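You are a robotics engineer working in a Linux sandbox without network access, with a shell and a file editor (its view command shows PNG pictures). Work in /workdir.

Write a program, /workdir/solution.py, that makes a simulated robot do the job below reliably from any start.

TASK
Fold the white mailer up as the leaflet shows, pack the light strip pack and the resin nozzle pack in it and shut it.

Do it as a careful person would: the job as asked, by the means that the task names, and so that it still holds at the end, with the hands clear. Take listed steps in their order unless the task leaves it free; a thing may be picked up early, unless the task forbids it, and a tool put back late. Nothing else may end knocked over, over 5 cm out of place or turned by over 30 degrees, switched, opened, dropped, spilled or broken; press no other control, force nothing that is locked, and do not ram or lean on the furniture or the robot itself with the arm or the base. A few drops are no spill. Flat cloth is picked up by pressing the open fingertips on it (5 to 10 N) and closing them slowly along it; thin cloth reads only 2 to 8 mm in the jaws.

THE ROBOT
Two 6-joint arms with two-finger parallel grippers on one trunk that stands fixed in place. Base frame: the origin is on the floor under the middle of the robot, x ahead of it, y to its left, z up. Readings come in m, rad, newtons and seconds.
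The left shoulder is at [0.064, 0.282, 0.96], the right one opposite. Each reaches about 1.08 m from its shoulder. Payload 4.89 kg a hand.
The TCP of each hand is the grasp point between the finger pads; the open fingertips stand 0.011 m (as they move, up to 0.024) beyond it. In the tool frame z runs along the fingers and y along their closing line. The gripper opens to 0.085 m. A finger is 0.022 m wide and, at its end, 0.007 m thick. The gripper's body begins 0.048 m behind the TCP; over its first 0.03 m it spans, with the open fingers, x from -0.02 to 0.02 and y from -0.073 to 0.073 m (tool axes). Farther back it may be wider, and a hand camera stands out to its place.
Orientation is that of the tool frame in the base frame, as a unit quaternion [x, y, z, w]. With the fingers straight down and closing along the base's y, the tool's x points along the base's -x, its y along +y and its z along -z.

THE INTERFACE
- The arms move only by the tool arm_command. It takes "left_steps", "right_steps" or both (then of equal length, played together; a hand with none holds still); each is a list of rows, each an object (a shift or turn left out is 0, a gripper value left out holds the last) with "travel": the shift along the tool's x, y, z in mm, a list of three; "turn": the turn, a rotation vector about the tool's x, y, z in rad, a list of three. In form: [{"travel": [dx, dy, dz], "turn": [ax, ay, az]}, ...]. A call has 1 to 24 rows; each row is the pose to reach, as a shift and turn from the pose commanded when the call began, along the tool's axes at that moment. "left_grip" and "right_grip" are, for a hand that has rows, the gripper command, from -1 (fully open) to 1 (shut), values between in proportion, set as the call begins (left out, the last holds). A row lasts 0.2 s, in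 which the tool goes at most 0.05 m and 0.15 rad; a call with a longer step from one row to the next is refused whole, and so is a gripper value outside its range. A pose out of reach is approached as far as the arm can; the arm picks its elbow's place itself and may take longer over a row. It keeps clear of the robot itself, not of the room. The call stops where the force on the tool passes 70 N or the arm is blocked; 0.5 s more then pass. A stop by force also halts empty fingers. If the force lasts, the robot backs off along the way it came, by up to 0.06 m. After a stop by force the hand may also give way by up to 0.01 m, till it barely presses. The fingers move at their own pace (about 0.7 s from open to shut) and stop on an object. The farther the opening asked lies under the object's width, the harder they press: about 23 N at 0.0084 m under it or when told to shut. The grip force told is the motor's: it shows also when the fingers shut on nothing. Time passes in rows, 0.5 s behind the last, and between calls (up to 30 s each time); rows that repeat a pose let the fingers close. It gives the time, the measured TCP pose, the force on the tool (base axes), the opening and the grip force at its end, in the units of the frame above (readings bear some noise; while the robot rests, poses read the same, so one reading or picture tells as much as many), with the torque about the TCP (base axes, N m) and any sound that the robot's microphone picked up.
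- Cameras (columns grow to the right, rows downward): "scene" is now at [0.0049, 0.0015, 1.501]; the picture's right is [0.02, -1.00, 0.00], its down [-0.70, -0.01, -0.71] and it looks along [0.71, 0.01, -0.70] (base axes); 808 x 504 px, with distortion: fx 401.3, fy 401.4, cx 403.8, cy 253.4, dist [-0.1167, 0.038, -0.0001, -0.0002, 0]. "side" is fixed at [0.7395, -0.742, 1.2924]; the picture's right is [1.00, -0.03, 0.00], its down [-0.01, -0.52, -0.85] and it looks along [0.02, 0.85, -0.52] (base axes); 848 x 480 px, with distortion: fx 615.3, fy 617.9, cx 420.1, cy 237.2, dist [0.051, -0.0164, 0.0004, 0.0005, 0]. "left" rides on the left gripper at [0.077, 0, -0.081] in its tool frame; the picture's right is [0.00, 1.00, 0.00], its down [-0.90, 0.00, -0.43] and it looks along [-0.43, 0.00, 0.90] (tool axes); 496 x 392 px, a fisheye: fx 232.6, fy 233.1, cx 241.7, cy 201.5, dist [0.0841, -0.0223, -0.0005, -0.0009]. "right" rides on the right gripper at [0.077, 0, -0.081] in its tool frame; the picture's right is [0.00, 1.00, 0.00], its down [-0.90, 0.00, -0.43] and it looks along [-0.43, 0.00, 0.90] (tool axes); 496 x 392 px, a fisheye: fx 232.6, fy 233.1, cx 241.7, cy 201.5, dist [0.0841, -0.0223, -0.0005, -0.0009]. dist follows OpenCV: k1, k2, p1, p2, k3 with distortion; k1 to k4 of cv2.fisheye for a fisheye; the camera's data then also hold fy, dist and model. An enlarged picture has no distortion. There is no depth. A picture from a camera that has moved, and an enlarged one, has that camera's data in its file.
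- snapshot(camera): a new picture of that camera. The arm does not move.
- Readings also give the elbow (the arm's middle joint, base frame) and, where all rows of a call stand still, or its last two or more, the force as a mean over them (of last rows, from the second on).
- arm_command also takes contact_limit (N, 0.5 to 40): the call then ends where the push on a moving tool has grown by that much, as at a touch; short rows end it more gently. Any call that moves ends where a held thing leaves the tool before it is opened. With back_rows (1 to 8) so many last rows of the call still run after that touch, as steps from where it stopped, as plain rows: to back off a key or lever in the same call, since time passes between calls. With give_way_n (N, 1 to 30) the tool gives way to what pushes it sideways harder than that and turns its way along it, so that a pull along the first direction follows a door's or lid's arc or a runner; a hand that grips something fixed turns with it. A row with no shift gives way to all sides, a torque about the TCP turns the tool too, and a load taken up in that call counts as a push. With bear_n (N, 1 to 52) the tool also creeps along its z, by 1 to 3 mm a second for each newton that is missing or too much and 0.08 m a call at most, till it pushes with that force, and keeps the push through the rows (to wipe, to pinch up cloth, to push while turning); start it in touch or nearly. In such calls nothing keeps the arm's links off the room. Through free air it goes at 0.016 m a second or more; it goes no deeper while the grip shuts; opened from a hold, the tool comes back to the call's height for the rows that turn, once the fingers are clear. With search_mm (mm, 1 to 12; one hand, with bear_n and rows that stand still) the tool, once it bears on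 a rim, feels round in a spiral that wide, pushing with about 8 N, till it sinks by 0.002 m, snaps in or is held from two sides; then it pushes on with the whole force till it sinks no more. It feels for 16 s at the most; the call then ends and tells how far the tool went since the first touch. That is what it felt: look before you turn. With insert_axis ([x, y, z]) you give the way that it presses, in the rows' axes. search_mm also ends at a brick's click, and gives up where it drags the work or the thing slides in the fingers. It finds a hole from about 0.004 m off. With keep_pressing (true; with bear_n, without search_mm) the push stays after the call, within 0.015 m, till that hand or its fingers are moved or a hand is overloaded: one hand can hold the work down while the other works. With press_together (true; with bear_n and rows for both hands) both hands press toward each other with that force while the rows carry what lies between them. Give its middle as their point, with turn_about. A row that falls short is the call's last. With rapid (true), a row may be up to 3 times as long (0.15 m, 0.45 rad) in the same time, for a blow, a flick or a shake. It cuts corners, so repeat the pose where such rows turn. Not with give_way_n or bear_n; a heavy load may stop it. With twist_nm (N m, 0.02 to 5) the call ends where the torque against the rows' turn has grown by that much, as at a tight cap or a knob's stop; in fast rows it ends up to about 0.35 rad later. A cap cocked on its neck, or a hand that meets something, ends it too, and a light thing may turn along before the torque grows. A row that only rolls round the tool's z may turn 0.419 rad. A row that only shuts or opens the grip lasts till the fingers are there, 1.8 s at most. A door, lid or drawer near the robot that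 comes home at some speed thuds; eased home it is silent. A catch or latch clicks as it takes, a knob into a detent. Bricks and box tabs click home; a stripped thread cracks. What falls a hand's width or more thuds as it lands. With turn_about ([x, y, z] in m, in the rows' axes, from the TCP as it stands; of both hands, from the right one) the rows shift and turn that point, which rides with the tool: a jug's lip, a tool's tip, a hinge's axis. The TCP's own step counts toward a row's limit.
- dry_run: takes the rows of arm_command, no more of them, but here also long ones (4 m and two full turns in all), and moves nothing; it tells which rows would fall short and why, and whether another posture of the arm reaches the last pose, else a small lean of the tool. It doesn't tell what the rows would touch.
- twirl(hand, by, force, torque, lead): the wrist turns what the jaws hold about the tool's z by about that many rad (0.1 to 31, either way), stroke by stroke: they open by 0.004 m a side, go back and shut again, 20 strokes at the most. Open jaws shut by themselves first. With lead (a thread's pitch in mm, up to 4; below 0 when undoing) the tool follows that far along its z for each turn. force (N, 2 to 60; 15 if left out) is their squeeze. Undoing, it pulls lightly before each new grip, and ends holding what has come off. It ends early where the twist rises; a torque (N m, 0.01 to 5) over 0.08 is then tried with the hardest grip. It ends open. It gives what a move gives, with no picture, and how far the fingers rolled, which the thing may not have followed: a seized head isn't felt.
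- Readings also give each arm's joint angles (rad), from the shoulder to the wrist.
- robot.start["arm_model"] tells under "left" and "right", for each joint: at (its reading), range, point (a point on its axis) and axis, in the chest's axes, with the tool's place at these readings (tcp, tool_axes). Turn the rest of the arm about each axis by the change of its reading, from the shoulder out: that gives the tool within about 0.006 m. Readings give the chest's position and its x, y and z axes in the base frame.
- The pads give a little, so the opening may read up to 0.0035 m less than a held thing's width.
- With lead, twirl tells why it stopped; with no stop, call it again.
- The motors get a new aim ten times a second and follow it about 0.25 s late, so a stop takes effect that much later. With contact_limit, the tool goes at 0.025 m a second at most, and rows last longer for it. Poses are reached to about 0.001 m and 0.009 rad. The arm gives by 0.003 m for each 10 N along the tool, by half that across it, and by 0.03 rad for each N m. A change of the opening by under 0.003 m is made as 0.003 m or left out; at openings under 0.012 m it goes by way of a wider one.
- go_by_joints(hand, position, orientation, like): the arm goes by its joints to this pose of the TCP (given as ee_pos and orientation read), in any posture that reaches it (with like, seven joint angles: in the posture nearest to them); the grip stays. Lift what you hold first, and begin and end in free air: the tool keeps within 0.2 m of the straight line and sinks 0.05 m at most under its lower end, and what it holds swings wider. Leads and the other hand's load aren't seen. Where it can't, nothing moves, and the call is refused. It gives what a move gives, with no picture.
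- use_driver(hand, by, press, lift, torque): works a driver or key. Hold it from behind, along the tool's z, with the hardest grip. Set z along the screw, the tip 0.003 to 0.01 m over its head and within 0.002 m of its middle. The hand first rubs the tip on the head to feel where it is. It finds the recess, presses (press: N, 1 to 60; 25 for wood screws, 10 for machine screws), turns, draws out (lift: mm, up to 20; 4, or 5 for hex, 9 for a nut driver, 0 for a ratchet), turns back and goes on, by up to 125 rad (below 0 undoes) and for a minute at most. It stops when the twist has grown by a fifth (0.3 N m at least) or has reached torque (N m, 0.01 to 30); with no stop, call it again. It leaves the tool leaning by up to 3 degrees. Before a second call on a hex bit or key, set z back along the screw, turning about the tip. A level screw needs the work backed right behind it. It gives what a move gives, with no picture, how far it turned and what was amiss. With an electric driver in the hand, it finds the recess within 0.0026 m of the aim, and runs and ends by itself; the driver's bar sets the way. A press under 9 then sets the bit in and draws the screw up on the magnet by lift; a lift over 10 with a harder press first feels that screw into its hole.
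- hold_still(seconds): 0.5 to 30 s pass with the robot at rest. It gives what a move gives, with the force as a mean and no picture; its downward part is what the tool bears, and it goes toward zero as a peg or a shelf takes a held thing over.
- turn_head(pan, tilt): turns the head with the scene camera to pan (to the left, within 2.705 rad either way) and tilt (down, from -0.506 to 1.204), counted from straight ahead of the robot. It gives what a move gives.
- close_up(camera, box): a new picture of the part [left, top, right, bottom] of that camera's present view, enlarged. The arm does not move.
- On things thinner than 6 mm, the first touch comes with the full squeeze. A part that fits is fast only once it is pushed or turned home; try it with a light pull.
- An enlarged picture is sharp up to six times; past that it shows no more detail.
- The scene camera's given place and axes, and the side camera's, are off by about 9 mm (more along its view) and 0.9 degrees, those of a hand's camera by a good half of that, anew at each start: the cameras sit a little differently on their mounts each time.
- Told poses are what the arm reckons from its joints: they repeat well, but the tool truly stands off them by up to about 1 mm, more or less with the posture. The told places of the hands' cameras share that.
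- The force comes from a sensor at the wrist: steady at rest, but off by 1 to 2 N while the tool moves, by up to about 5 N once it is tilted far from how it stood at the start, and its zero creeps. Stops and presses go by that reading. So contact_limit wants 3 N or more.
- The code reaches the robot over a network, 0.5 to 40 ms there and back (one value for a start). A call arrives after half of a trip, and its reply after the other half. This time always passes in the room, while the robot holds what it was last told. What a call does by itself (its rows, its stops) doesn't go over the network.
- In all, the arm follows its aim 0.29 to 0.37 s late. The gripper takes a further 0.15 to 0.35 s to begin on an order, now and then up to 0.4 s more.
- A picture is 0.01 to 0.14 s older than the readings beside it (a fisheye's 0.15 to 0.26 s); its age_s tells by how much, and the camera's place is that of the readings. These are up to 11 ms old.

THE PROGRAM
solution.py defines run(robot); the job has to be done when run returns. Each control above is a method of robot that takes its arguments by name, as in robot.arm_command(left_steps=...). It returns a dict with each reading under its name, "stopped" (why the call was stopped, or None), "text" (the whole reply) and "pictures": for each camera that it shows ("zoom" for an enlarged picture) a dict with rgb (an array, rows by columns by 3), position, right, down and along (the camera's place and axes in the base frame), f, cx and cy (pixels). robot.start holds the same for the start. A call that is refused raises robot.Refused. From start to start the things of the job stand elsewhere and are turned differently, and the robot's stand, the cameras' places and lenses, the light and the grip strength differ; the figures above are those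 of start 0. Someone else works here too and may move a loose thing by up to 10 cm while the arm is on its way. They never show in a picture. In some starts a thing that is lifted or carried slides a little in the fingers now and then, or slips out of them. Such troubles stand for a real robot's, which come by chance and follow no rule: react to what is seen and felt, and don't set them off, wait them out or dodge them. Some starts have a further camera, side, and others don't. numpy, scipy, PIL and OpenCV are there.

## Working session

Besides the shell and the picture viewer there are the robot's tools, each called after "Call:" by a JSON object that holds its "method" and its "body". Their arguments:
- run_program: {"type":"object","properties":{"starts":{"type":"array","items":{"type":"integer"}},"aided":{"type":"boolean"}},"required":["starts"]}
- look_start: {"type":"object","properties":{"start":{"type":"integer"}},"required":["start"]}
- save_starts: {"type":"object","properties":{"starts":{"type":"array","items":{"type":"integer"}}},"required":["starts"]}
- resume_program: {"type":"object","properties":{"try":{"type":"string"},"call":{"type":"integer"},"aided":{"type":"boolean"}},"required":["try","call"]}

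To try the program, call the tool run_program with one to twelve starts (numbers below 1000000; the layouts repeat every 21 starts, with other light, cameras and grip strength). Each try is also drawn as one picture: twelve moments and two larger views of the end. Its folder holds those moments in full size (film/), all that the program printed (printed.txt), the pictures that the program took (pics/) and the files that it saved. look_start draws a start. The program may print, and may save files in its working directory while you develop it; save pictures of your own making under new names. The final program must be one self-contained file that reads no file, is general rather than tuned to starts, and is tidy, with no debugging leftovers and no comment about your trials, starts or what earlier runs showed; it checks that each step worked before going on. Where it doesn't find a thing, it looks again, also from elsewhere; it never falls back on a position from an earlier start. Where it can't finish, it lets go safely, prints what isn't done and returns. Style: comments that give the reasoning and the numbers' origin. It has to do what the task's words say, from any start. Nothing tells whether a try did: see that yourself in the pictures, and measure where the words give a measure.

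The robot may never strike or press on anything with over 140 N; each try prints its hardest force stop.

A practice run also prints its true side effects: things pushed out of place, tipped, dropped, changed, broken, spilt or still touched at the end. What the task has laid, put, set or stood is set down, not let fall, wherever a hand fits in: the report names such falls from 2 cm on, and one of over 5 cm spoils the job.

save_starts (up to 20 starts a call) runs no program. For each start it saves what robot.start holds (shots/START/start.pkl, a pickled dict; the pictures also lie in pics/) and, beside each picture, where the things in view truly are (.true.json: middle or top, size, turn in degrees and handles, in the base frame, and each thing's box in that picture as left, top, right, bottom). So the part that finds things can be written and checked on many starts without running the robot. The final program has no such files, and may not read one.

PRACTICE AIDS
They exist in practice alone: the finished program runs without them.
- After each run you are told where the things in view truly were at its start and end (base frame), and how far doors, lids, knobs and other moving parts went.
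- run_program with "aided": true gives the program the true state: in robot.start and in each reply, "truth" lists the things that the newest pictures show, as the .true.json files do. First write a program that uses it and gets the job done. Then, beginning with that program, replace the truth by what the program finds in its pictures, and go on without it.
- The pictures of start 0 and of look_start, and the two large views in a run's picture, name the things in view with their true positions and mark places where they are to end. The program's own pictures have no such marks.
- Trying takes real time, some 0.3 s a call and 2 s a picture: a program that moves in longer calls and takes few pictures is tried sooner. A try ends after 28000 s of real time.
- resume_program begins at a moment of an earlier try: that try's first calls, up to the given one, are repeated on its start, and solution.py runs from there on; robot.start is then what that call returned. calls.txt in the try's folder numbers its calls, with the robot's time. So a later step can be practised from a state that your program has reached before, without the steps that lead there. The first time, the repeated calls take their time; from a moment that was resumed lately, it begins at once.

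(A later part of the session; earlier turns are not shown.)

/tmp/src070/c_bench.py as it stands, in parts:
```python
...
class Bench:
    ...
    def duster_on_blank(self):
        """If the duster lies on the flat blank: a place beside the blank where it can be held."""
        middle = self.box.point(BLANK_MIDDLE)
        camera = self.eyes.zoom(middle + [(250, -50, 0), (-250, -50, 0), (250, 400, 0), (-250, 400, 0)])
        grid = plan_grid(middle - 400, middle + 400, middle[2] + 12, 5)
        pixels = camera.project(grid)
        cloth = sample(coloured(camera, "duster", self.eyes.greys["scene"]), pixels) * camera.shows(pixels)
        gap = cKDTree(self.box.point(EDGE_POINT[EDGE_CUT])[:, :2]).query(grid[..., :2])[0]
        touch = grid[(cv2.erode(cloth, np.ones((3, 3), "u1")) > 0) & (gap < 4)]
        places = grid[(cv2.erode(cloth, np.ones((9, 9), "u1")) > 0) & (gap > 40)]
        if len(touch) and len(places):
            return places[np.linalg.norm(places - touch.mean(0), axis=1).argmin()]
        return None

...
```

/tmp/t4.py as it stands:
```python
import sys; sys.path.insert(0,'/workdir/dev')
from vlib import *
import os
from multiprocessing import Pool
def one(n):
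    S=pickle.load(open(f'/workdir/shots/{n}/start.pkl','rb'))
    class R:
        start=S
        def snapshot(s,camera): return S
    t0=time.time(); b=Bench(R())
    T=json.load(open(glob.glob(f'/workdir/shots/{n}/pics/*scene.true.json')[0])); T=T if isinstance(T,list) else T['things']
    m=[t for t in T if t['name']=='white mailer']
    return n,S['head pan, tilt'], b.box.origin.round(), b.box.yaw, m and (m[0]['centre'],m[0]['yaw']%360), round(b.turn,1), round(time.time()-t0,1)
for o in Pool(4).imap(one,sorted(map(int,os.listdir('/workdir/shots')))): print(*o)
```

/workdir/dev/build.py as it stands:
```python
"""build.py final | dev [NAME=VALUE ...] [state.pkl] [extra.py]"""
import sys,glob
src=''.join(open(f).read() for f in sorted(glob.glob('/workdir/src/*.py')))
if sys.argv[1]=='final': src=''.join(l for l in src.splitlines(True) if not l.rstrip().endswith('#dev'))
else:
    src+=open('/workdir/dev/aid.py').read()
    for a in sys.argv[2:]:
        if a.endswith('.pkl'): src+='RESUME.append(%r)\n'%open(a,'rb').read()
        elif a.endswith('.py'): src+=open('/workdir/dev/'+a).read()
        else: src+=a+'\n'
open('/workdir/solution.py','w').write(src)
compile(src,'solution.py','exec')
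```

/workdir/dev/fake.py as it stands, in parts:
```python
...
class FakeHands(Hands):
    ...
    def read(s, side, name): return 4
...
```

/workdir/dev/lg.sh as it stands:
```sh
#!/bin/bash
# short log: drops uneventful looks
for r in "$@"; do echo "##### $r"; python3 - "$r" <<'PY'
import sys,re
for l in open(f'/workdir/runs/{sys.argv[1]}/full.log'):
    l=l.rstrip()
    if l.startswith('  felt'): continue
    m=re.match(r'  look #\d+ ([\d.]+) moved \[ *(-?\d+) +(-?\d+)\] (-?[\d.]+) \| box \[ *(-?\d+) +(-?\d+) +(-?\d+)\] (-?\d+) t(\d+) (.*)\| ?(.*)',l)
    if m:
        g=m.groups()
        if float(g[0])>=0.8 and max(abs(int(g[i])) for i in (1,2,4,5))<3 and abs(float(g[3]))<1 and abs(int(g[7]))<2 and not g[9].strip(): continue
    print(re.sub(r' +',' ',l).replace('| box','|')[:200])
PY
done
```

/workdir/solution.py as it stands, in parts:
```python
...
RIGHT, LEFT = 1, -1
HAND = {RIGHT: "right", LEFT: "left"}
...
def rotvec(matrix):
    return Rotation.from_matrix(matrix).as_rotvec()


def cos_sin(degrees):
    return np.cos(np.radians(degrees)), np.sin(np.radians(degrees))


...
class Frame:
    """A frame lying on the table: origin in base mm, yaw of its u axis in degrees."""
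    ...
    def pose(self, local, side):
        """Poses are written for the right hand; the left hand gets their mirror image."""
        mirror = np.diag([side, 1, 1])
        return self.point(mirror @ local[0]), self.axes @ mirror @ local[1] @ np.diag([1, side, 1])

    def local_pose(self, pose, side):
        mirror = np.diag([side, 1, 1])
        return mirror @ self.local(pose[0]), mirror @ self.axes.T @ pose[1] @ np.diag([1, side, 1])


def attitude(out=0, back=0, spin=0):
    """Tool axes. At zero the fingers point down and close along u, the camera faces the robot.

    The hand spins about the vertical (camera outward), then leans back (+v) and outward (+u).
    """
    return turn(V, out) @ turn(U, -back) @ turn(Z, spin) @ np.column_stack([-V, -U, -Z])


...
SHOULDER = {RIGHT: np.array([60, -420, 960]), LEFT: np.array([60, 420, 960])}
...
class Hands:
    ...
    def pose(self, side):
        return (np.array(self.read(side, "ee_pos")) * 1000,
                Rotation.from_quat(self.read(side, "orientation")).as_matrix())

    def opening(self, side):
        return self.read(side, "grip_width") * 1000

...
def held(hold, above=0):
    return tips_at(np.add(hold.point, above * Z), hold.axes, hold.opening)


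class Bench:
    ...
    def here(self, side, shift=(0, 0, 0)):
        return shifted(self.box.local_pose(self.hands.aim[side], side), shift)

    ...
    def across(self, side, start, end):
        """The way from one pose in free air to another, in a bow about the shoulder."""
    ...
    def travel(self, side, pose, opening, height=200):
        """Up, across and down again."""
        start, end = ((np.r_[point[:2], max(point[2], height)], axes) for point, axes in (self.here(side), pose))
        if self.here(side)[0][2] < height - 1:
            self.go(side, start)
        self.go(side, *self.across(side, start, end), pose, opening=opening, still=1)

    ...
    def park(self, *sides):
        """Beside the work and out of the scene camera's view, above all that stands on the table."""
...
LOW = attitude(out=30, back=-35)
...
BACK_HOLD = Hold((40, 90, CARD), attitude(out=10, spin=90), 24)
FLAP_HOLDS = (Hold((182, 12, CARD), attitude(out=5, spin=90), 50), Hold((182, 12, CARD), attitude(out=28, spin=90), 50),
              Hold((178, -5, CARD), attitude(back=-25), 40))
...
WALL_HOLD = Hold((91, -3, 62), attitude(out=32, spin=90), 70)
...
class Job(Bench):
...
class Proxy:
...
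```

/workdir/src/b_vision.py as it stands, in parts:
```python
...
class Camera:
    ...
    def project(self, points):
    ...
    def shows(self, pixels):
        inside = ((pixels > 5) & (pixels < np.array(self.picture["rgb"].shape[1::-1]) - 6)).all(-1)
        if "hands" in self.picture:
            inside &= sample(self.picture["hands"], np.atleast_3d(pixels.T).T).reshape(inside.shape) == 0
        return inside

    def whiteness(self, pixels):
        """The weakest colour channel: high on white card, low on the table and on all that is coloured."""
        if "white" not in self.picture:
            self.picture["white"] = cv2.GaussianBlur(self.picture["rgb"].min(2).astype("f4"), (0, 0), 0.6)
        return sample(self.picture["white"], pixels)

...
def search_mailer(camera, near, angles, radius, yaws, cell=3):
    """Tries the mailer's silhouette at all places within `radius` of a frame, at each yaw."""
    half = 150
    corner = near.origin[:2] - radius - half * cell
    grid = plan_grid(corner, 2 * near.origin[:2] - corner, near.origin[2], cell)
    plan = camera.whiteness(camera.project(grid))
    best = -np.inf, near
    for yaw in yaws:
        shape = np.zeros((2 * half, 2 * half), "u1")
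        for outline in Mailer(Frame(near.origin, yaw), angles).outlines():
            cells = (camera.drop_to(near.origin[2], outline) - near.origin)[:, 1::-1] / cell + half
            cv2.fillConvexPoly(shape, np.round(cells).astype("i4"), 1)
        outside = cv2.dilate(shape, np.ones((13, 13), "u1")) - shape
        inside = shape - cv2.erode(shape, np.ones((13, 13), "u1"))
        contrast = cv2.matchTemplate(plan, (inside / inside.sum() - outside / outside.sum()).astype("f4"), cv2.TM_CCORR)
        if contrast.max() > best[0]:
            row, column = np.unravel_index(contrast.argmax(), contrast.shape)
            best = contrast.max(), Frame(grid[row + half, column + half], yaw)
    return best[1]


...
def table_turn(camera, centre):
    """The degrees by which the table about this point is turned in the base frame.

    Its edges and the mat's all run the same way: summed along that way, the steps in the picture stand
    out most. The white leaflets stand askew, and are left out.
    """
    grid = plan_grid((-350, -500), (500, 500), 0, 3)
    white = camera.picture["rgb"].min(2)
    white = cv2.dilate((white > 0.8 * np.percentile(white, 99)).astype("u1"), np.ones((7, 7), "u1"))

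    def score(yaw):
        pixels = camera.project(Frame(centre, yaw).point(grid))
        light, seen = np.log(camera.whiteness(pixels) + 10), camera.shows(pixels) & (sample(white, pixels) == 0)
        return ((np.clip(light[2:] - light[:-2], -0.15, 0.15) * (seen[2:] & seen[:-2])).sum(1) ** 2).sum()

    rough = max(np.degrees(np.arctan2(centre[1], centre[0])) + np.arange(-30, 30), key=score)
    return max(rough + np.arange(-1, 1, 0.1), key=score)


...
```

```bash
cd /workdir; python3 - <<'EOF'
def sub(path, old, new, n=1):
    s=open(path).read(); assert s.count(old)>=1, (path, old); assert n!=1 or s.count(old)==1, (path, old, s.count(old)); open(path,'w').write(s.replace(old,new))
C='src/c_bench.py'; D='src/d_job.py'; B='src/b_vision.py'
sub(B,'''    plan = camera.whiteness(camera.project(grid))
''','''    pixels = camera.project(grid)
    plan = camera.whiteness(pixels)
    plan[~camera.shows(pixels)] = np.median(plan)
''')
sub(B,"np.arange(-30, 30), key=score","np.arange(-35, 35), key=score")
EOF
python3 /tmp/t4.py
```

```text
0 [0.017, 0.775] [762.  81. 730.] 230 ([0.756, 0.07, 0.731], 231.0) -0.3 3.4
1 [-0.286, 0.74] [ 735. -133.  730.] 285 ([0.734, -0.133, 0.731], 282.0) 0.1 2.7
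2 [-0.25, 0.777] [783.  -9. 730.] 240 ([0.776, -0.029, 0.731], 238.0) 0.4 3.3
3 [-0.19, 0.744] [785. -81. 730.] 290 ([0.764, -0.078, 0.731], 292.0) -1.4 3.5
4 [-0.124, 0.747] [776. -35. 730.] 245 ([0.755, -0.038, 0.731], 246.0) -0.7 3.2
5 [-0.063, 0.801] [789.   8. 730.] 260 ([0.755, 0.022, 0.731], 260.0) -0.4 3.5
6 [-0.178, 0.754] [764. -59. 730.] 275 ([0.749, -0.057, 0.731], 275.0) -1.2 3.1
7 [-0.211, 0.775] [799. -16. 730.] 40 ([0.8, -0.012, 0.731], 42.0) 0.5 3.3
8 [-0.068, 0.784] [823.  98. 730.] 65 ([0.821, 0.107, 0.732], 67.0) -0.9 2.4
9 [0.059, 0.806] [773. 153. 730.] 335 ([0.765, 0.146, 0.733], 335.0) -0.5 3.1
10 [-0.117, 0.764] [755.  99. 730.] 265 ([0.736, 0.091, 0.731], 268.0) -0.2 2.8
11 [-0.04, 0.744] [847.  50. 730.] 115 ([0.86, 0.031, 0.731], 114.0) 0.4 3.7
12 [-0.117, 0.768] [743.  27. 730.] 240 ([0.75, 0.025, 0.731], 238.0) 0.8 3.6
13 [-0.122, 0.775] [776. -11. 730.] 10 ([0.785, -0.01, 0.731], 9.0) -0.8 3.2
14 [-0.138, 0.747] [778. -77. 730.] 20 ([0.788, -0.057, 0.731], 22.0) -0.9 3.6
15 [-0.288, 0.775] [709. -49. 730.] 270 ([0.712, -0.062, 0.731], 271.0) -1.5 3.3
16 [-0.188, 0.785] [759.  19. 730.] 280 ([0.758, 0.005, 0.731], 279.0) -0.2 3.6
17 [-0.105, 0.789] [688.  67. 730.] 265 ([0.707, 0.073, 0.732], 263.0) 0.0 2.4
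18 [-0.07, 0.787] [728. -30. 730.] 270 ([0.736, -0.046, 0.731], 272.0) -0.3 3.8
19 [-0.283, 0.75] [ 697. -107.  730.] 265 ([0.713, -0.119, 0.731], 265.0) -0.1 3.7
20 [0.667, 0.782] [559. 607. 730.] 0 ([0.562, 0.62, 0.731], 3.0) 43.9 1.7
22 [-0.339, 0.756] [ 724. -117.  730.] 285 ([0.734, -0.133, 0.731], 282.0) 1.1 3.3
23 [-0.133, 0.791] [750. -19. 730.] 235 ([0.776, -0.029, 0.731], 238.0) -0.9 2.9
30 [0.148, 0.771] [774. 154. 730.] 335 ([0.765, 0.146, 0.733], 335.0) -0.3 3.3
32 [-0.068, 0.703] [851.  21. 730.] 115 ([0.86, 0.032, 0.731], 114.0) 1.6 3.6
36 [-0.318, 0.813] [696. -56. 730.] 270 ([0.712, -0.062, 0.731], 271.0) -0.7 3.4
40 [-0.246, 0.738] [ 704. -128.  730.] 265 ([0.713, -0.119, 0.731], 265.0) -0.1 2.9
41 [0.496, 0.822] [555. 641. 730.] 5 ([0.562, 0.62, 0.731], 3.0) 44.8 2.7
43 [-0.581, 0.752] [ 753. -108.  730.] 285 ([0.734, -0.133, 0.731], 282.0) 0.3 3.3
51 [-0.016, 0.778] [791. 160. 730.] 335 ([0.765, 0.146, 0.733], 335.0) -0.0 3.2
62 [0.684, 0.799] [538. 630. 730.] 0 ([0.562, 0.62, 0.731], 3.0) 44.3 3.4
64 [-0.283, 0.756] [ 723. -125.  730.] 280 ([0.734, -0.133, 0.731], 282.0) -0.2 3.1
72 [-0.127, 0.845] [767. 142. 730.] 335 ([0.765, 0.146, 0.733], 335.0) -1.6 3.5
83 [0.641, 0.789] [573. 562. 730.] 200 ([0.562, 0.62, 0.731], 3.0) 44.6 3.3
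85 [-0.333, 0.749] [ 743. -150.  730.] 280 ([0.734, -0.133, 0.731], 282.0) 0.3 2.9
104 [0.625, 0.773] [703. 478. 730.] 80 ([0.562, 0.62, 0.731], 3.0) 44.6 3.3
125 [0.654, 0.791] [553. 623. 730.] 5 ([0.562, 0.62, 0.731], 3.0) 45.4 3.0
146 [0.628, 0.646] [558. 624. 730.] 5 ([0.562, 0.62, 0.731], 3.0) 44.5 2.8
167 [0.497, 0.806] [586. 621. 730.] 190 ([0.562, 0.62, 0.731], 3.0) 45.2 2.8
188 [0.653, 0.791] [542. 600. 730.] 0 ([0.562, 0.62, 0.731], 3.0) 44.5 2.4
```

```bash
cd /workdir; (python3 dev/dry.py 20 -c -g > /tmp/d20.txt 2>&1 &) ; python3 dev/dry.py 0 11 -c -g 2>&1 | cut -c1-260; sleep 20; cut -c1-420 /tmp/d20.txt
```

```text
0 590 287 L(162,-260,0) d d (22,49,0)#0:20 | (22,49,0)#0:20 | (22,49,0)#0:36 | (22,49,0)#0:73 | (22,49,0)#0:49 | (22,49,0)#0:73 | (22,49,0)#0:39 (22,49,0)#0:43 | (22,49,0)#0:39 s (22,94,0)#0:28 | s (62,49,0)#0:77 | (62,49,0)#0:77 | (62,49,0)#0:47 | (62,49,0)#0
11 690 287 L(92,-280,0) d d d (22,49,0)#3:11 | (22,49,0)#3:11 | (22,49,0)#0:36 | (22,49,0)#0:73 | (22,49,0)#0:49 | (22,49,0)#0:73 | (22,49,0)#0:39 (22,49,0)#0:43 | (22,49,0)#0:39 s (22,94,0)#0:28 | s (62,49,0)#0:77 | (62,49,0)#0:77 | (62,49,0)#0:48 | (62,49,0)
20 640 337 d d (22,98,0)#2:42 | (22,98,0)#2:42 | s (22,98,-45)#0:32 | s (22,83,-30)#0:23 | s (62,53,0)#2:20 | s (102,99,-30)#1:44 | s (22,98,0)#0:27 s (62,53,-30)#0:21 | L(372,-300,0) R(402,-190,0) s (22,-231,0)#1:20 s (82,-66,-45)#1:20 | s (62,99,0)#0:34 | (62,99,0)#0:34 | s (22,114,-30)#0:20 | s (22,-96,-30)#1:20 | s (102,-171,-30)#0:22 | 13s
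      ('falt left wall:raise_side/station/shift', 'pack') (-1, 'l', 'pad-', [-295, 169, 30])
   ftr front ear:bend/swing/travel cam (32, 'r', 'cam', 'l', 'upper', [155, -99, 96])
   ftr front ear:bend/swing cam (32, 'r', 'body', 'l', 'upper', [105, -99, 33])
   falt right wall:lock/square_walls/unclamp arms (5, 'w3', 'w2', [85, 3, 26], [86, -5, 107])
```

```bash
cd /workdir; python3 dev/build.py dev MAX_TROUBLES=3; python3 -c "import ast;ast.parse(open('solution.py').read())"
```

```text
(no output)
```

Call:
{"method": "run_program", "body": {"starts": [20,41,11,0], "aided": true}}

```text
start 20: the program ran to its end; ended at 356 s after 166 calls; force stops 0; side effects: none; picture: runs/077_start20/film.png
truly, at the start (base frame, m): white mailer middle [0.562, 0.62, 0.731], turned 3.0 degrees; light strip pack middle [0.7, 0.292, 0.738], turned -156.0 degrees; white mailer inside top [0.562, 0.624, 0.733], turned 3.0 degrees; resin nozzle pack middle [0.764, 0.414, 0.738], turned -177.0 degrees; white mailer left inner wall middle [0.38, 0.61, 0.731], turned to 0.0 degrees (shut 90.0, open 0.0); white mailer left front ear middle [0.458, 0.532, 0.731], turned to -0.0 degrees (shut 90.0, open 0.0); white mailer left wall top middle [0.412, 0.612, 0.731], turned to 0.0 degrees (shut 90.0, open 0.0); white mailer left outer wall middle [0.445, 0.614, 0.731], turned to -0.0 degrees (shut 90.0, open 0.0); water bottle middle [0.75, -0.17, 0.976], turned -135.0 degrees; white mailer left back ear middle [0.45, 0.696, 0.731], turned to 0.0 degrees (shut 90.0, open 0.0); white mailer front wall middle [0.567, 0.536, 0.731], turned to 0.0 degrees (shut 90.0, open 0.0); white mailer back wall middle [0.558, 0.703, 0.731], turned to -0.0 degrees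 (shut 90.0, open 0.0); white mailer left lid wing middle [0.456, 0.78, 0.731], turned to 0.0 degrees (shut 90.0, open 0.0); white mailer right front ear middle [0.675, 0.543, 0.731], turned to -0.0 degrees (shut 90.0, open 0.0); white mailer lid middle [0.554, 0.785, 0.731], turned to -0.0 degrees (shut 90.0, open 0.0)
truly, at the end (base frame, m): white mailer middle [0.391, 0.545, 0.731], turned -47.0 degrees; light strip pack middle [0.7, 0.292, 0.738], turned -156.0 degrees; white mailer inside top [0.394, 0.548, 0.733], turned -47.0 degrees; resin nozzle pack middle [0.764, 0.414, 0.738], turned -177.0 degrees; white mailer front wall middle [0.349, 0.506, 0.76], turned to 82.2 degrees (shut 90.0, open 0.0); white mailer left front ear middle [0.274, 0.584, 0.759], turned to -1.0 degrees (shut 90.0, open 0.0); white mailer right front ear middle [0.423, 0.427, 0.759], turned to -1.0 degrees (shut 90.0, open 0.0); white mailer back wall middle [0.433, 0.586, 0.761], turned to 81.5 degrees (shut 90.0, open 0.0); white mailer lid middle [0.442, 0.594, 0.842], turned to 0.2 degrees (shut 90.0, open 0.0); white mailer left outer wall middle [0.31, 0.631, 0.732], turned to 0.0 degrees (shut 90.0, open 0.0); white mailer right outer wall middle [0.472, 0.46, 0.732], turned to 0.0 degrees (shut 90.0, open 0.0); white mailer left lid wing middle [0.374, 0.665, 0.842], turned to 0.2 degrees (shut 90.0, open 0.0); white mailer left back ear middle [0.359, 0.665, 0.759], turned to -1.1 degrees (shut 90.0, open 0.0); white mailer right back ear middle [0.508, 0.507, 0.759], turned to -1.1 degrees (shut 90.0, open 0.0); white mailer right lid wing middle [0.513, 0.526, 0.842], turned to -12.1 degrees (shut 90.0, open 0.0); white mailer left wall top middle [0.287, 0.655, 0.732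], turned to 0.0 degrees (shut 90.0, open 0.0)
truly, parts that move: white mailer left inner wall turns from 90 (shut) to 0 (open) degrees: 0 at the start, 0 to 0 on the way, -0 at the end; white mailer left front ear turns from 90 (shut) to 0 (open) degrees: -0 at the start, -9.6 to -0 on the way, -1 at the end; white mailer left wall top turns from 90 (shut) to 0 (open) degrees: 0 at the start, 0 to 0 on the way, 0 at the end; white mailer left outer wall turns from 90 (shut) to 0 (open) degrees: -0 at the start, -0 to 1.4 on the way, 0 at the end; white mailer left back ear turns from 90 (shut) to 0 (open) degrees: 0 at the start, -11.4 to 0.1 on the way, -1.1 at the end; white mailer front wall turns from 90 (shut) to 0 (open) degrees: 0 at the start, 0 to 139.4 on the way, 82.2 at the end; white mailer back wall turns from 90 (shut) to 0 (open) degrees: -0 at the start, -0 to 141.6 on the way, 81.5 at the end; white mailer left lid wing turns from 90 (shut) to 0 (open) degrees: 0 at the start, 0 to 0.2 on the way, 0.2 at the end
While trying to fold the right back ear: a hand was stopped (out of reach).
While trying to fold the right back ear: a hand was stopped (out of reach).
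While trying to fold the right back ear: a hand was stopped (out of reach).
While trying to fold the right back ear: a hand was stopped (out of reach).

start 41: the program ran to its end; ended at 525 s after 230 calls; force stops 0; side effects: mailer left inner is still touched; picture: runs/077_start41/film.png
truly, at the start (base frame, m): white mailer middle [0.562, 0.62, 0.731], turned 3.0 degrees; light strip pack middle [0.7, 0.292, 0.738], turned -156.0 degrees; white mailer inside top [0.562, 0.624, 0.733], turned 3.0 degrees; resin nozzle pack middle [0.764, 0.414, 0.738], turned -177.0 degrees; white mailer left front ear middle [0.458, 0.532, 0.731], turned to -0.0 degrees (shut 90.0, open 0.0); water bottle cap middle [0.75, -0.17, 1.051], turned -135.0 degrees; water bottle middle [0.75, -0.17, 0.976], turned -135.0 degrees; white mailer left wall top middle [0.412, 0.612, 0.731], turned to 0.0 degrees (shut 90.0, open 0.0); white mailer left outer wall middle [0.445, 0.614, 0.731], turned to -0.0 degrees (shut 90.0, open 0.0); white mailer left inner wall middle [0.38, 0.61, 0.731], turned to 0.0 degrees (shut 90.0, open 0.0); white mailer front wall middle [0.567, 0.536, 0.731], turned to 0.0 degrees (shut 90.0, open 0.0); white mailer left back ear middle [0.45, 0.696, 0.731], turned to 0.0 degrees (shut 90.0, open 0.0); white mailer back wall middle [0.558, 0.703, 0.731], turned to -0.0 degrees (shut 90.0, open 0.0); white mailer right front ear middle [0.675, 0.543, 0.731], turned to -0.0 degrees (shut 90.0, open 0.0); white mailer left lid wing middle [0.456, 0.78, 0.731], turned to 0.0 degrees (shut 90.0, open 0.0); white mailer right outer wall middle [0.68, 0.625, 0.731], turned to -0.0 degrees (shut 90.0, open 0.0)
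truly, at the end (base frame, m): white mailer middle [0.411, 0.527, 0.732], turned -75.0 degrees; light strip pack middle [0.7, 0.292, 0.738], turned -156.0 degrees; white mailer inside top [0.415, 0.528, 0.733], turned -75.0 degrees; resin nozzle pack middle [0.764, 0.414, 0.738], turned -177.0 degrees; white mailer left inner wall middle [0.363, 0.704, 0.731], turned to 0.1 degrees (shut 90.0, open 0.0); white mailer left wall top middle [0.372, 0.673, 0.731], turned to -0.1 degrees (shut 90.0, open 0.0); white mailer left outer wall middle [0.38, 0.641, 0.731], turned to -0.0 degrees (shut 90.0, open 0.0); white mailer left back ear middle [0.442, 0.648, 0.759], turned to -1.0 degrees (shut 90.0, open 0.0); white mailer left front ear middle [0.327, 0.617, 0.759], turned to -1.2 degrees (shut 90.0, open 0.0); white mailer right front ear middle [0.383, 0.407, 0.759], turned to -1.2 degrees (shut 90.0, open 0.0); white mailer left lid wing middle [0.463, 0.643, 0.84], turned to 0.2 degrees (shut 90.0, open 0.0); white mailer right wall top middle [0.45, 0.381, 0.732], turned to -0.2 degrees (shut 90.0, open 0.0); white mailer right inner wall middle [0.458, 0.35, 0.732], turned to 0.2 degrees (shut 90.0, open 0.0); white mailer right outer wall middle [0.441, 0.413, 0.732], turned to 0.1 degrees (shut 90.0, open 0.0); white mailer right back ear middle [0.47, 0.453, 0.764], turned to 85.2 degrees (shut 90.0, open 0.0); white mailer back wall middle [0.47, 0.543, 0.76], turned to 76.2 degrees (shut 90.0, open 0.0)
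truly, parts that move: white mailer left front ear turns from 90 (shut) to 0 (open) degrees: -0 at the start, -12 to -0 on the way, -1.2 at the end; white mailer left wall top turns from 90 (shut) to 0 (open) degrees: 0 at the start, -0.1 to 0 on the way, -0.1 at the end; white mailer left outer wall turns from 90 (shut) to 0 (open) degrees: -0 at the start, -0 to 0.8 on the way, -0 at the end; white mailer left inner wall turns from 90 (shut) to 0 (open) degrees: 0 at the start, 0 to 0.1 on the way, 0.1 at the end; white mailer front wall turns from 90 (shut) to 0 (open) degrees: 0 at the start, 0 to 140.6 on the way, 83.1 at the end; white mailer left back ear turns from 90 (shut) to 0 (open) degrees: 0 at the start, -11 to 0.1 on the way, -1 at the end; white mailer back wall turns from 90 (shut) to 0 (open) degrees: -0 at the start, -0 to 141.4 on the way, 76.2 at the end; white mailer right front ear turns from 90 (shut) to 0 (open) degrees: -0 at the start, -12 to 0.1 on the way, -1.2 at the end
While trying to fold the right front ear: a hand was stopped (out of reach).
While trying to fold the right front ear: a hand was stopped (out of reach).
While trying to fold the right front ear: a hand was stopped (out of reach).
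While trying to fold the right front ear: a hand was stopped (out of reach).

start 11: the program ran to its end; ended at 1226 s after 568 calls; force stops 0; side effects: none; picture: runs/077_start11/film.png
truly, at the start (base frame, m): white mailer middle [0.86, 0.031, 0.731], turned 114.0 degrees; light strip pack middle [0.78, -0.272, 0.738], turned 107.0 degrees; white mailer inside top [0.856, 0.03, 0.733], turned 114.0 degrees; resin nozzle pack middle [0.993, -0.312, 0.738], turned 27.0 degrees; white mailer right inner wall middle [0.784, 0.198, 0.731], turned to 0.0 degrees (shut 90.0, open 0.0); white mailer right wall top middle [0.797, 0.169, 0.731], turned to 0.0 degrees (shut 90.0, open 0.0); white mailer right back ear middle [0.74, 0.096, 0.731], turned to 0.0 degrees (shut 90.0, open 0.0); white mailer right outer wall middle [0.811, 0.139, 0.731], turned to -0.0 degrees (shut 90.0, open 0.0); white mailer right lid wing middle [0.668, 0.052, 0.731], turned to 0.0 degrees (shut 90.0, open 0.0); white mailer right front ear middle [0.89, 0.164, 0.731], turned to -0.0 degrees (shut 90.0, open 0.0); white mailer back wall middle [0.784, -0.003, 0.731], turned to -0.0 degrees (shut 90.0, open 0.0); white mailer lid middle [0.709, -0.037, 0.731], turned to -0.0 degrees (shut 90.0, open 0.0); white mailer left lid wing middle [0.749, -0.127, 0.731], turned to 0.0 degrees (shut 90.0, open 0.0); white mailer tuck flap middle [0.638, -0.07, 0.731], turned to -0.0 degrees (shut 90.0, open 0.0); white mailer front wall middle [0.935, 0.066, 0.731], turned to 0.0 degrees (shut 90.0, open 0.0); white mailer left back ear middle [0.83, -0.102, 0.731], turned to 0.0 degrees (shut 90.0, open 0.0)
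truly, at the end (base frame, m): white mailer middle [0.764, 0.048, 0.731], turned -89.0 degrees; light strip pack middle [0.765, 0.002, 0.741], turned -180.0 degrees; white mailer inside top [0.768, 0.048, 0.733], turned -89.0 degrees; resin nozzle pack middle [0.763, 0.067, 0.741], turned 1.0 degrees; water bottle middle [0.46, -0.7, 0.976], turned 180.0 degrees; water bottle cap middle [0.46, -0.7, 1.051], turned 180.0 degrees; rinsing glass middle [0.46, -0.84, 0.938], turned 180.0 degrees; white paint jar middle [0.58, -0.71, 0.69], turned -105.0 degrees; paint drawer middle [0.42, -0.757, 0.698], slid to 0.0 (shut 0.0, open 0.33); blue polish bottle middle [0.77, 0.725, 0.767], turned -90.0 degrees
truly, parts that move: white mailer right inner wall turns from 90 (shut) to 0 (open) degrees: 0 at the start, 0 to 109.5 on the way, 89.4 at the end; white mailer right wall top turns from 90 (shut) to 0 (open) degrees: 0 at the start, -0.2 to 99.4 on the way, 89.9 at the end; white mailer right back ear turns from 90 (shut) to 0 (open) degrees: 0 at the start, -11.8 to 143.7 on the way, 89.5 at the end; white mailer right outer wall turns from 90 (shut) to 0 (open) degrees: -0 at the start, -0 to 90.4 on the way, 89.5 at the end; white mailer right lid wing turns from 90 (shut) to 0 (open) degrees: 0 at the start, 0 to 156 on the way, 93 at the end; white mailer right front ear turns from 90 (shut) to 0 (open) degrees: -0 at the start, -12.2 to 146.5 on the way, 89.5 at the end; white mailer back wall turns from 90 (shut) to 0 (open) degrees: -0 at the start, -0 to 141.8 on the way, 90.6 at the end; white mailer lid turns from 90 (shut) to 0 (open) degrees: -0 at the start, -26.8 to 91.5 on the way, 91.5 at the end
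The mailer is folded, packed and shut.

start 0: the program ran to its end; ended at 1128 s after 519 calls; force stops 0; side effects: none; picture: runs/077_start0/film.png
truly, at the start (base frame, m): white mailer middle [0.756, 0.07, 0.731], turned -129.0 degrees; light strip pack middle [0.754, -0.207, 0.738], turned -160.0 degrees; white mailer inside top [0.759, 0.067, 0.733], turned -129.0 degrees; resin nozzle pack middle [0.916, -0.22, 0.738], turned -143.0 degrees; white mailer left front ear middle [0.759, 0.206, 0.731], turned to -0.0 degrees (shut 90.0, open 0.0); white mailer front wall middle [0.691, 0.122, 0.731], turned to 0.0 degrees (shut 90.0, open 0.0); white mailer right inner wall middle [0.642, -0.073, 0.731], turned to 0.0 degrees (shut 90.0, open 0.0); duster middle [0.836, 0.466, 0.746], its own corners [[0.791, 0.57, 0.733], [0.886, 0.51, 0.733], [0.779, 0.372, 0.733], [0.861, 0.462, 0.747]], 27% lying open; white mailer left wall top middle [0.85, 0.188, 0.731], turned to 0.0 degrees (shut 90.0, open 0.0); white mailer left outer wall middle [0.83, 0.162, 0.731], turned to -0.0 degrees (shut 90.0, open 0.0); white mailer left inner wall middle [0.87, 0.213, 0.731], turned to 0.0 degrees (shut 90.0, open 0.0); white mailer right lid wing middle [0.824, -0.111, 0.731], turned to 0.0 degrees (shut 90.0, open 0.0); white mailer right back ear middle [0.753, -0.066, 0.731], turned to 0.0 degrees (shut 90.0, open 0.0); white mailer right wall top middle [0.662, -0.048, 0.731], turned to 0.0 degrees (shut 90.0, open 0.0); white mailer right outer wall middle [0.683, -0.022, 0.731], turned to -0.0 degrees (shut 90.0, open 0.0); white mailer right front ear middle [0.624, 0.036, 0.731], turned to -0.0 degrees (shut 90.0, open 0.0)
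truly, at the end (base frame, m): white mailer middle [0.662, 0.046, 0.731], turned -88.0 degrees; light strip pack middle [0.668, -0.001, 0.741], turned -176.0 degrees; white mailer inside top [0.666, 0.046, 0.733], turned -88.0 degrees; resin nozzle pack middle [0.663, 0.064, 0.741], turned -177.0 degrees; water bottle middle [0.36, -0.7, 0.976], turned -180.0 degrees; rinsing glass middle [0.36, -0.84, 0.938], turned -180.0 degrees; blue polish bottle middle [0.67, 0.725, 0.767], turned -90.0 degrees; white paint jar middle [0.48, -0.71, 0.69], turned -105.0 degrees; paint drawer middle [0.32, -0.757, 0.698], slid to 0.0 (shut 0.0, open 0.33); duster middle [0.836, 0.466, 0.746], its own corners [[0.791, 0.57, 0.733], [0.886, 0.51, 0.733], [0.779, 0.372, 0.733], [0.861, 0.462, 0.747]], 27% lying open
truly, parts that move: white mailer left front ear turns from 90 (shut) to 0 (open) degrees: -0 at the start, -14.1 to 150.6 on the way, 89.5 at the end; white mailer front wall turns from 90 (shut) to 0 (open) degrees: 0 at the start, 0 to 141.6 on the way, 89.5 at the end; white mailer right inner wall turns from 90 (shut) to 0 (open) degrees: 0 at the start, 0 to 103.4 on the way, 88.8 at the end; white mailer left wall top turns from 90 (shut) to 0 (open) degrees: 0 at the start, -0.3 to 87.5 on the way, 86 at the end; white mailer left outer wall turns from 90 (shut) to 0 (open) degrees: -0 at the start, -0 to 92.5 on the way, 89.5 at the end; white mailer left inner wall turns from 90 (shut) to 0 (open) degrees: 0 at the start, 0 to 118.9 on the way, 93.2 at the end; white mailer right lid wing turns from 90 (shut) to 0 (open) degrees: 0 at the start, 0 to 151.4 on the way, 90.3 at the end; white mailer right back ear turns from 90 (shut) to 0 (open) degrees: 0 at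 the start, -13.3 to 144.4 on the way, 89.5 at the end
The mailer is folded, packed and shut.
```

```bash
cd /workdir; for r in 077_start20 077_start41; do echo "### $r"; grep "out of reach" runs/$r/calls.log | cut -c1-330; dev/lg.sh $r | tail -42 | cut -c1-210; done
```

```text
### 077_start20
#128 t=283.4 [-1] n=9 {} {} e=[[0.0, 0.0, 0.0]] F=[[1.0, 0.0, -0.0], [0.0, -1.0, 0.0]] | left hand out of reach, approached as far as the arm can: row 1 (row 1: the arm would meet the robot's body; short by 0.004 m and 0.087 rad)
#142 t=308.6 [-1] n=13 {} {'contact_limit': 8} e=[[0.0, 0.0, 0.0]] F=[[1.0, 0.0, -0.0], [1.0, -1.0, 0.0]] | left hand out of reach, approached as far as the arm can: row 10 (row 10: the arm would meet the robot's body; short by 0.004 m and 0.0 rad)
#154 t=332.9 [-1] n=13 {} {'contact_limit': 8} e=[[0.0, 0.0, 0.0]] F=[[1.0, 1.0, -0.0], [0.0, -1.0, 1.0]] | left hand out of reach, approached as far as the arm can: row 10 (row 10: the arm would meet the robot's body; short by 0.004 m and 0.0 rad)
#165 t=356.0 [-1] n=14 {} {'contact_limit': 8} e=[[0.0, 0.0, 0.0]] F=[[0.0, 1.0, 0.0], [0.0, -0.0, 0.0]] | left hand out of reach, approached as far as the arm can: row 11 (row 11: the arm would meet the robot's body; short by 0.003 m and 0.0 rad)
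##### 077_start20
== lay the blank at the table's edge #1 t=0 real 4
 look #18 0.95 moved [0 0] 0.0 | [-1 13 1] 1 t0 |
 calibrated [560.8 619.4 735. 2.6] [-0.72, -0.37, 0.8, -1.12, 4.11, 7.81, 0.21, -0.55, -0.11, -3.75, -8.82, -1.26] ['0.97', '0.94', '0.96', '0.95'] box [ 1 1 -4] 0 t0
 goal [ 22. -238.] 0 [ -40.4 -18.5 23.9 -254.6 -254.6 -254.6]
 look #35 0.98 moved [12 2] 4.0 | [ 1 1 -3] 0 t0 |
 look #49 0.95 moved [-2 0] 1.8 | [ 1 0 -3] -0 t0 |
 station [ 22.3 -227.6] -0.2 [ -42.6 -19.2 13.4 -254.5 -254.5 -254.5]
 calibrated [389.9 546.6 734.3 -46.1] [-0.7, -0.55, 1.06, -0.04, 4.05, 8.59, 0.57, -0.04, 0.03, -12.74, -0.79, -0.03] ['0.95', '0.89', '0.98', '0.96'] box [ 1 0 -2] 0 t0
== fold the front and back walls #63 t=120 real 160 {'yaw': 44.6, 'left': 342.1, 'front': 639.3, 'right': -335.9, 'back': 1068.3}
 station [ 21.9 -227.3] -0.7 [ -40.5 -16.3 12.6 -251.2 -251.2 -251.2]
 base up: #76 t=151 [ 32 5 140] F [ 0 -1 -3] w0 box [ 0 39 49] 1 t72 back=72 front=9
 look #87 0.94 moved [ 0 -1] -0.0 | [ 1 1 -3] 0 t0 back=32 front=1 | back:31/32
 over 151.9 147.3: #93 t=188 [ 30 -25 29] F [ 2 -5 4] w0 box [ 1 1 -3] 1 t0 front=139 Rfe=-9 Lfe=-9
 look #97 0.98 moved [1 1] 0.5 | [ 1 0 -3] 1 t0 front=83 Lfe=-1 Rfe=-1 | front:83/83
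 over 148.4 145.5: #114 t=241 [44 8 44] F [-1 5 11] w0 box [ 0 -1 -2] 1 t0 Lbe=-8 lid=-4 back=141 Rbe=-8 Rwing=-24
 look #118 0.75 moved [ 0 -2] 0.8 | [ 1 0 -2] -0 t0 Rbe=-1 Rwing=-12 Lbe=-1 back=83 lid=0 | back:82/83 Rwing:-3/-12
== fold the right back ear #121 t=265 real 389
 goal [ 22. -238.] -45 [30. 30. 30.]
TROUBLE a hand was stopped (out of reach) ['ear:1595', 'station:1095', 'shift:1106', 'slide:1129', 'go:806', 'move:261']
 trouble: #129 t=283 [748 67 230] F [-1 1 0] w40 box [-7 -6 -3] 44 t0
== fold the right back ear #134 t=296 real 420
 look #136 0.06 moved [-1 9] 0.4 | [ -5 -15 -4] 43 t0 |
 look #138 0.90 moved [-7 -8] 43.4 | [ 1 1 -4] -0 t0 |
 goal [ 22. -238.] -45 [30. 30. 30.]
TROUBLE a hand was stopped (out of reach) ['ear:1595', 'station:1095', 'shift:1106', 'slide:1126', 'feel_to:878', 'go:806', 'move:261']
 trouble: #143 t=309 [ 599 -465 235] F [0 1 0] w56 box [ 1 1 -4] -0 t0
== fold the right back ear #148 t=321 real 439
 goal [ 22. -238.] -45 [30. 30. 30.]
TROUBLE a hand was stopped (out of reach) ['ear:1595', 'station:1095', 'shift:1106', 'slide:1126', 'feel_to:878', 'go:806', 'move:261']
 trouble: #155 t=333 [ 600 -464 239] F [0 1 0] w72 box [ 2 1 -4] 0 t0
== fold the right back ear #160 t=346 real 457
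 goal [ 22. -238.] -45 [30. 30. 30.]
TROUBLE a hand was stopped (out of reach) ['ear:1595', 'station:1095', 'shift:1106', 'slide:1126', 'feel_to:878', 'go:806', 'move:261']
 trouble: #166 t=356 [ 599 -465 244] F [0 1 0] w85 box [ 2 1 -4] -0 t0
END #166 real 465
### 077_start41
#175 t=404.7 [1] n=20 {1: 0} {} e=[[0.0, 0.0, 0.0]] F=[[-0.0, 1.0, 1.0], [-0.0, -6.0, 31.0]] | right hand out of reach, approached as far as the arm can: row 17 (row 17: the arm would meet the other arm; short by 0.011 m and 0.0 rad)
#181 t=414.9 [-1] n=8 {} {} e=[[0.0, 0.0, 0.0]] F=[[-1.0, 0.0, -0.0], [-0.0, 0.0, -0.0]] | left hand out of reach, approached as far as the arm can: row 6 (row 6: the arm would meet the other arm; short by 0.007 m and 0.0 rad)
#193 t=445.2 [1] n=20 {1: 0} {} e=[[0.0, 0.0, 0.0]] F=[[-1.0, 0.0, 0.0], [-1.0, -5.0, 28.0]] | right hand out of reach, approached as far as the arm can: row 17 (row 17: the arm would meet the other arm; short by 0.011 m and 0.0 rad)
#199 t=454.7 [-1] n=8 {} {} e=[[0.0, 0.0, 0.0]] F=[[-1.0, 0.0, 0.0], [0.0, 0.0, -1.0]] | left hand out of reach, approached as far as the arm can: row 7 (row 7: the arm would meet the other arm; short by 0.004 m and 0.0 rad)
#211 t=484.4 [1] n=20 {1: 0} {} e=[[0.0, 0.0, 0.0]] F=[[-1.0, 0.0, 1.0], [-0.0, -7.0, 30.0]] | right hand out of reach, approached as far as the arm can: row 17 (row 17: the arm would meet the other arm; short by 0.011 m and 0.0 rad)
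#217 t=494.9 [-1] n=8 {} {} e=[[0.0, 0.0, 0.0]] F=[[-0.0, 0.0, 0.0], [0.0, 0.0, -1.0]] | left hand out of reach, approached as far as the arm can: row 8 (row 8: the arm would meet the other arm; short by 0.011 m and 0.0 rad)
#229 t=524.9 [1] n=20 {1: 0} {} e=[[0.0, 0.0, 0.0]] F=[[-0.0, 0.0, 0.0], [-1.0, -6.0, 30.0]] | right hand out of reach, approached as far as the arm can: row 17 (row 17: the arm would meet the other arm; short by 0.01 m and 0.0 rad)
##### 077_start41
== lay the blank at the table's edge #1 t=0 real 4
 look #18 0.98 moved [0 0] 0.0 | [19 -6 1] 0 t0 |
 calibrated [562.2 620.5 732.4 3. ] [-0.01, 0.33, -0.17, -2.67, 2.85, -6.63, -0.3, 0.04, -0.34, 13.52, -9.51, 20.65] ['0.94', '0.94', '0.91', '0.99'] box [ 0 0 -1] 0 t0
 goal [ 22. -238.] 0 [ -42.6 -21.7 23.9 -257.8 -257.8 -257.8]
 look #35 0.97 moved [15 2] 6.5 | [ 0 -1 0] -0 t0 |
 look #50 0.95 moved [-1 2] 3.9 | [ 0 -2 0] 0 t0 |
 station [ 24.3 -228.6] 1.9 [ -53.8 -35.4 13.1 -272.3 -272.3 -272.3]
 calibrated [393. 547.5 733.1 -43.6] [-0.0, 0.18, 0.1, -1.74, 3.35, -6.91, 0.09, 0.49, -0.11, 4.71, -1.21, 19.71] ['0.95', '0.88', '0.98', '0.94'] box [ 1 -1 -1] 1 t0
== fold the front and back walls #64 t=123 real 165 {'yaw': 45.0, 'left': 336.4, 'front': 641.3, 'right': -341.6, 'back': 1073.3}
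 station [ 23.5 -227.3] 1.4 [ -51.7 -32.2 12.2 -268.8 -268.8 -268.8]
 base up: #76 t=151 [ 33 4 141] F [-2 -2 -2] w0 box [ 1 38 50] 0 t73 back=73 front=7
 look #88 0.97 moved [ 0 -1] -0.0 | [ 1 0 -2] 0 t0 back=32 front=1 | back:31/32
 over 151.2 146.0: #94 t=190 [ 30 -25 30] F [ 0 -7 4] w0 box [ 2 0 -2] 0 t0 front=140 Rfe=-12 Lfe=-12
 look #98 0.96 moved [0 1] 0.4 | [ 1 0 -2] 0 t0 front=84 Lfe=-1 Rfe=-1 | front:83/84
 over 148.5 145.0: #115 t=243 [44 9 45] F [-1 5 12] w0 box [ 1 -2 -1] 1 t0 Lbe=-8 lid=-5 back=141 Rbe=-8 Rwing=-25
 look #119 0.72 moved [ 0 -1] 0.4 | [ 1 -1 -1] 1 t0 Rbe=-1 Rwing=-12 Lbe=-1 back=83 lid=0 | back:82/83 Rwing:-2/-12
== fold the right back ear #122 t=266 real 388
 goal [ 22. -238.] -45 [30.9 30.9 30.9]
 station [ 23.2 -238.3] -45.2 [31. 31. 31.]
 look #137 0.87 moved [0 0] -0.0 | [ 1 0 -1] 0 t0 back=78 |
 look #150 0.85 moved [0 0] -0.0 | [2 0 0] 0 t0 Rbe=85 | Rbe:86/85
== fold the right front ear #153 t=347 real 484
 goal [ 22. -253.] -30 [24.4 25.2 19.2]
 station [ 22.5 -253.4] -30.2 [24.1 25.2 20.4]
TROUBLE a hand was stopped (out of reach) ['ear:1597', 'fold:1487', 'bend:1588', 'swing:1602', 'travel:844', 'go:806', 'move:261']
 trouble: #176 t=405 [160 -92 108] F [-1 0 1] w0 box [1 0 0] 0 t0
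== fold the right front ear #184 t=423 real 559
 station [ 22.7 -253.6] -30.2 [24.2 25.1 20.7]
TROUBLE a hand was stopped (out of reach) ['ear:1597', 'fold:1487', 'bend:1588', 'swing:1602', 'travel:844', 'go:806', 'move:261']
 trouble: #194 t=445 [160 -92 110] F [ 0 -1 0] w0 box [1 0 0] 0 t0
== fold the right front ear #202 t=463 real 600
 station [ 22.8 -253.6] -30.2 [24.2 25.1 20.7]
TROUBLE a hand was stopped (out of reach) ['ear:1597', 'fold:1487', 'bend:1588', 'swing:1602', 'travel:844', 'go:806', 'move:261']
 trouble: #212 t=484 [160 -91 110] F [ 0 -1 1] w0 box [1 0 0] 0 t0
== fold the right front ear #220 t=503 real 637
 station [ 22.8 -253.5] -30.2 [24.2 25. 20.7]
TROUBLE a hand was stopped (out of reach) ['ear:1597', 'fold:1487', 'bend:1588', 'swing:1602', 'travel:844', 'go:806', 'move:261']
 trouble: #230 t=525 [159 -91 110] F [-1 0 0] w0 box [1 0 0] 0 t0
END #230 real 659
```

```bash
cd /workdir; cat dev/build.py; cat > dev/xp.py <<'EOF'
def run(robot):
    p = Proxy(robot); job = Job(p); H = job.hands; job.park(*HAND)
    rng = np.random.default_rng(1); out = []
    def probe(side, poses):
        o, A = H.aim[side]
        rows = [{"travel": (A.T @ (q - o)).tolist(), "turn": rotvec(A.T @ r).tolist()} for q, r in poses]
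        try: r = robot.dry_run(**{f"{HAND[side]}_steps": rows}); t = r['text']
        except robot.Refused as e: t = 'REFUSED %s' % e
        out.append((side, poses, H.pose(-side), H.opening(side), t))
        if len(out) in (1, 2, 3, 130, 131): print(t[:700])
    atts = [attitude(back=-7, spin=90), attitude(back=-15), attitude(back=-25), attitude(back=-38), attitude(out=10, spin=90), attitude(out=28, spin=90), attitude(out=32, spin=90), LOW, attitude(), attitude(out=55, back=-38), attitude(out=65), attitude(out=45, back=12), attitude(out=15, back=-15), attitude(out=58, back=22), attitude(back=-25, spin=90)]
    # own body
    for k in range(110):
        A = atts[k % len(atts)]; yaw = -45 + rng.uniform(-45, 15)
        b = rng.uniform(-15, 50); d = np.array([*cos_sin(b), 0]); z = rng.choice([720, 760, 800, 850, 930])
        R = Frame((0, 0, 0), yaw).pose((np.zeros(3), A), LEFT)[1]
        far = np.r_[SHOULDER[LEFT][:2], z] + 620 * d
        way = [job.box.pose(q, LEFT) for q in job.across(LEFT, job.here(LEFT), job.box.local_pose((far, R), LEFT))]
        probe(LEFT, way + [(far - s * d, R) for s in np.linspace(60, 440, 20)])
    # other arm
    for fr, hold in ((Frame((402, 537, 730), -45), BACK_HOLD), (Frame((411, 527, 730), -75), FLAP_HOLDS[0]), (Frame((402, 537, 730), -45), FLAP_HOLDS[2]), (Frame((470, 450, 730), -75), WALL_HOLD)):
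        job.box = fr; pose = held(hold, 0); job.travel(LEFT, (np.r_[pose[0][:2], max(pose[0][2], 60)], pose[1]), 40)
        for k in range(60):
            A = atts[k % len(atts)]; R = fr.pose((np.zeros(3), A), RIGHT)[1]
            end = np.array([rng.uniform(180, 380), rng.uniform(400, 520), rng.choice([720, 760, 830, 900, 950])]); d = np.array([*cos_sin(rng.uniform(-90, -20)), 0])
            far = end + 300 * d
            way = [job.box.pose(q, RIGHT) for q in job.across(RIGHT, job.here(RIGHT), job.box.local_pose((far, R), RIGHT))]
            probe(RIGHT, way + [(far - s * d, R) for s in np.linspace(15, 300, 20)])
    pickle.dump(out, open('probe.pkl', 'wb'))
EOF
python3 dev/build.py dev xp.py; tail -5 solution.py | cut -c1-100
```

```text
"""build.py final | dev [NAME=VALUE ...] [state.pkl] [extra.py]"""
import sys,glob
src=''.join(open(f).read() for f in sorted(glob.glob('/workdir/src/*.py')))
if sys.argv[1]=='final': src=''.join(l for l in src.splitlines(True) if not l.rstrip().endswith('#dev'))
else:
    src+=open('/workdir/dev/aid.py').read()
    for a in sys.argv[2:]:
        if a.endswith('.pkl'): src+='RESUME.append(%r)\n'%open(a,'rb').read()
        elif a.endswith('.py'): src+=open('/workdir/dev/'+a).read()
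        else: src+=a+'\n'
open('/workdir/solution.py','w').write(src)
compile(src,'solution.py','exec')
            end = np.array([rng.uniform(180, 380), rng.uniform(400, 520), rng.choice([720, 760, 830,
            far = end + 300 * d
            way = [job.box.pose(q, RIGHT) for q in job.across(RIGHT, job.here(RIGHT), job.box.local_
            probe(RIGHT, way + [(far - s * d, R) for s in np.linspace(15, 300, 20)])
    pickle.dump(out, open('probe.pkl', 'wb'))
```

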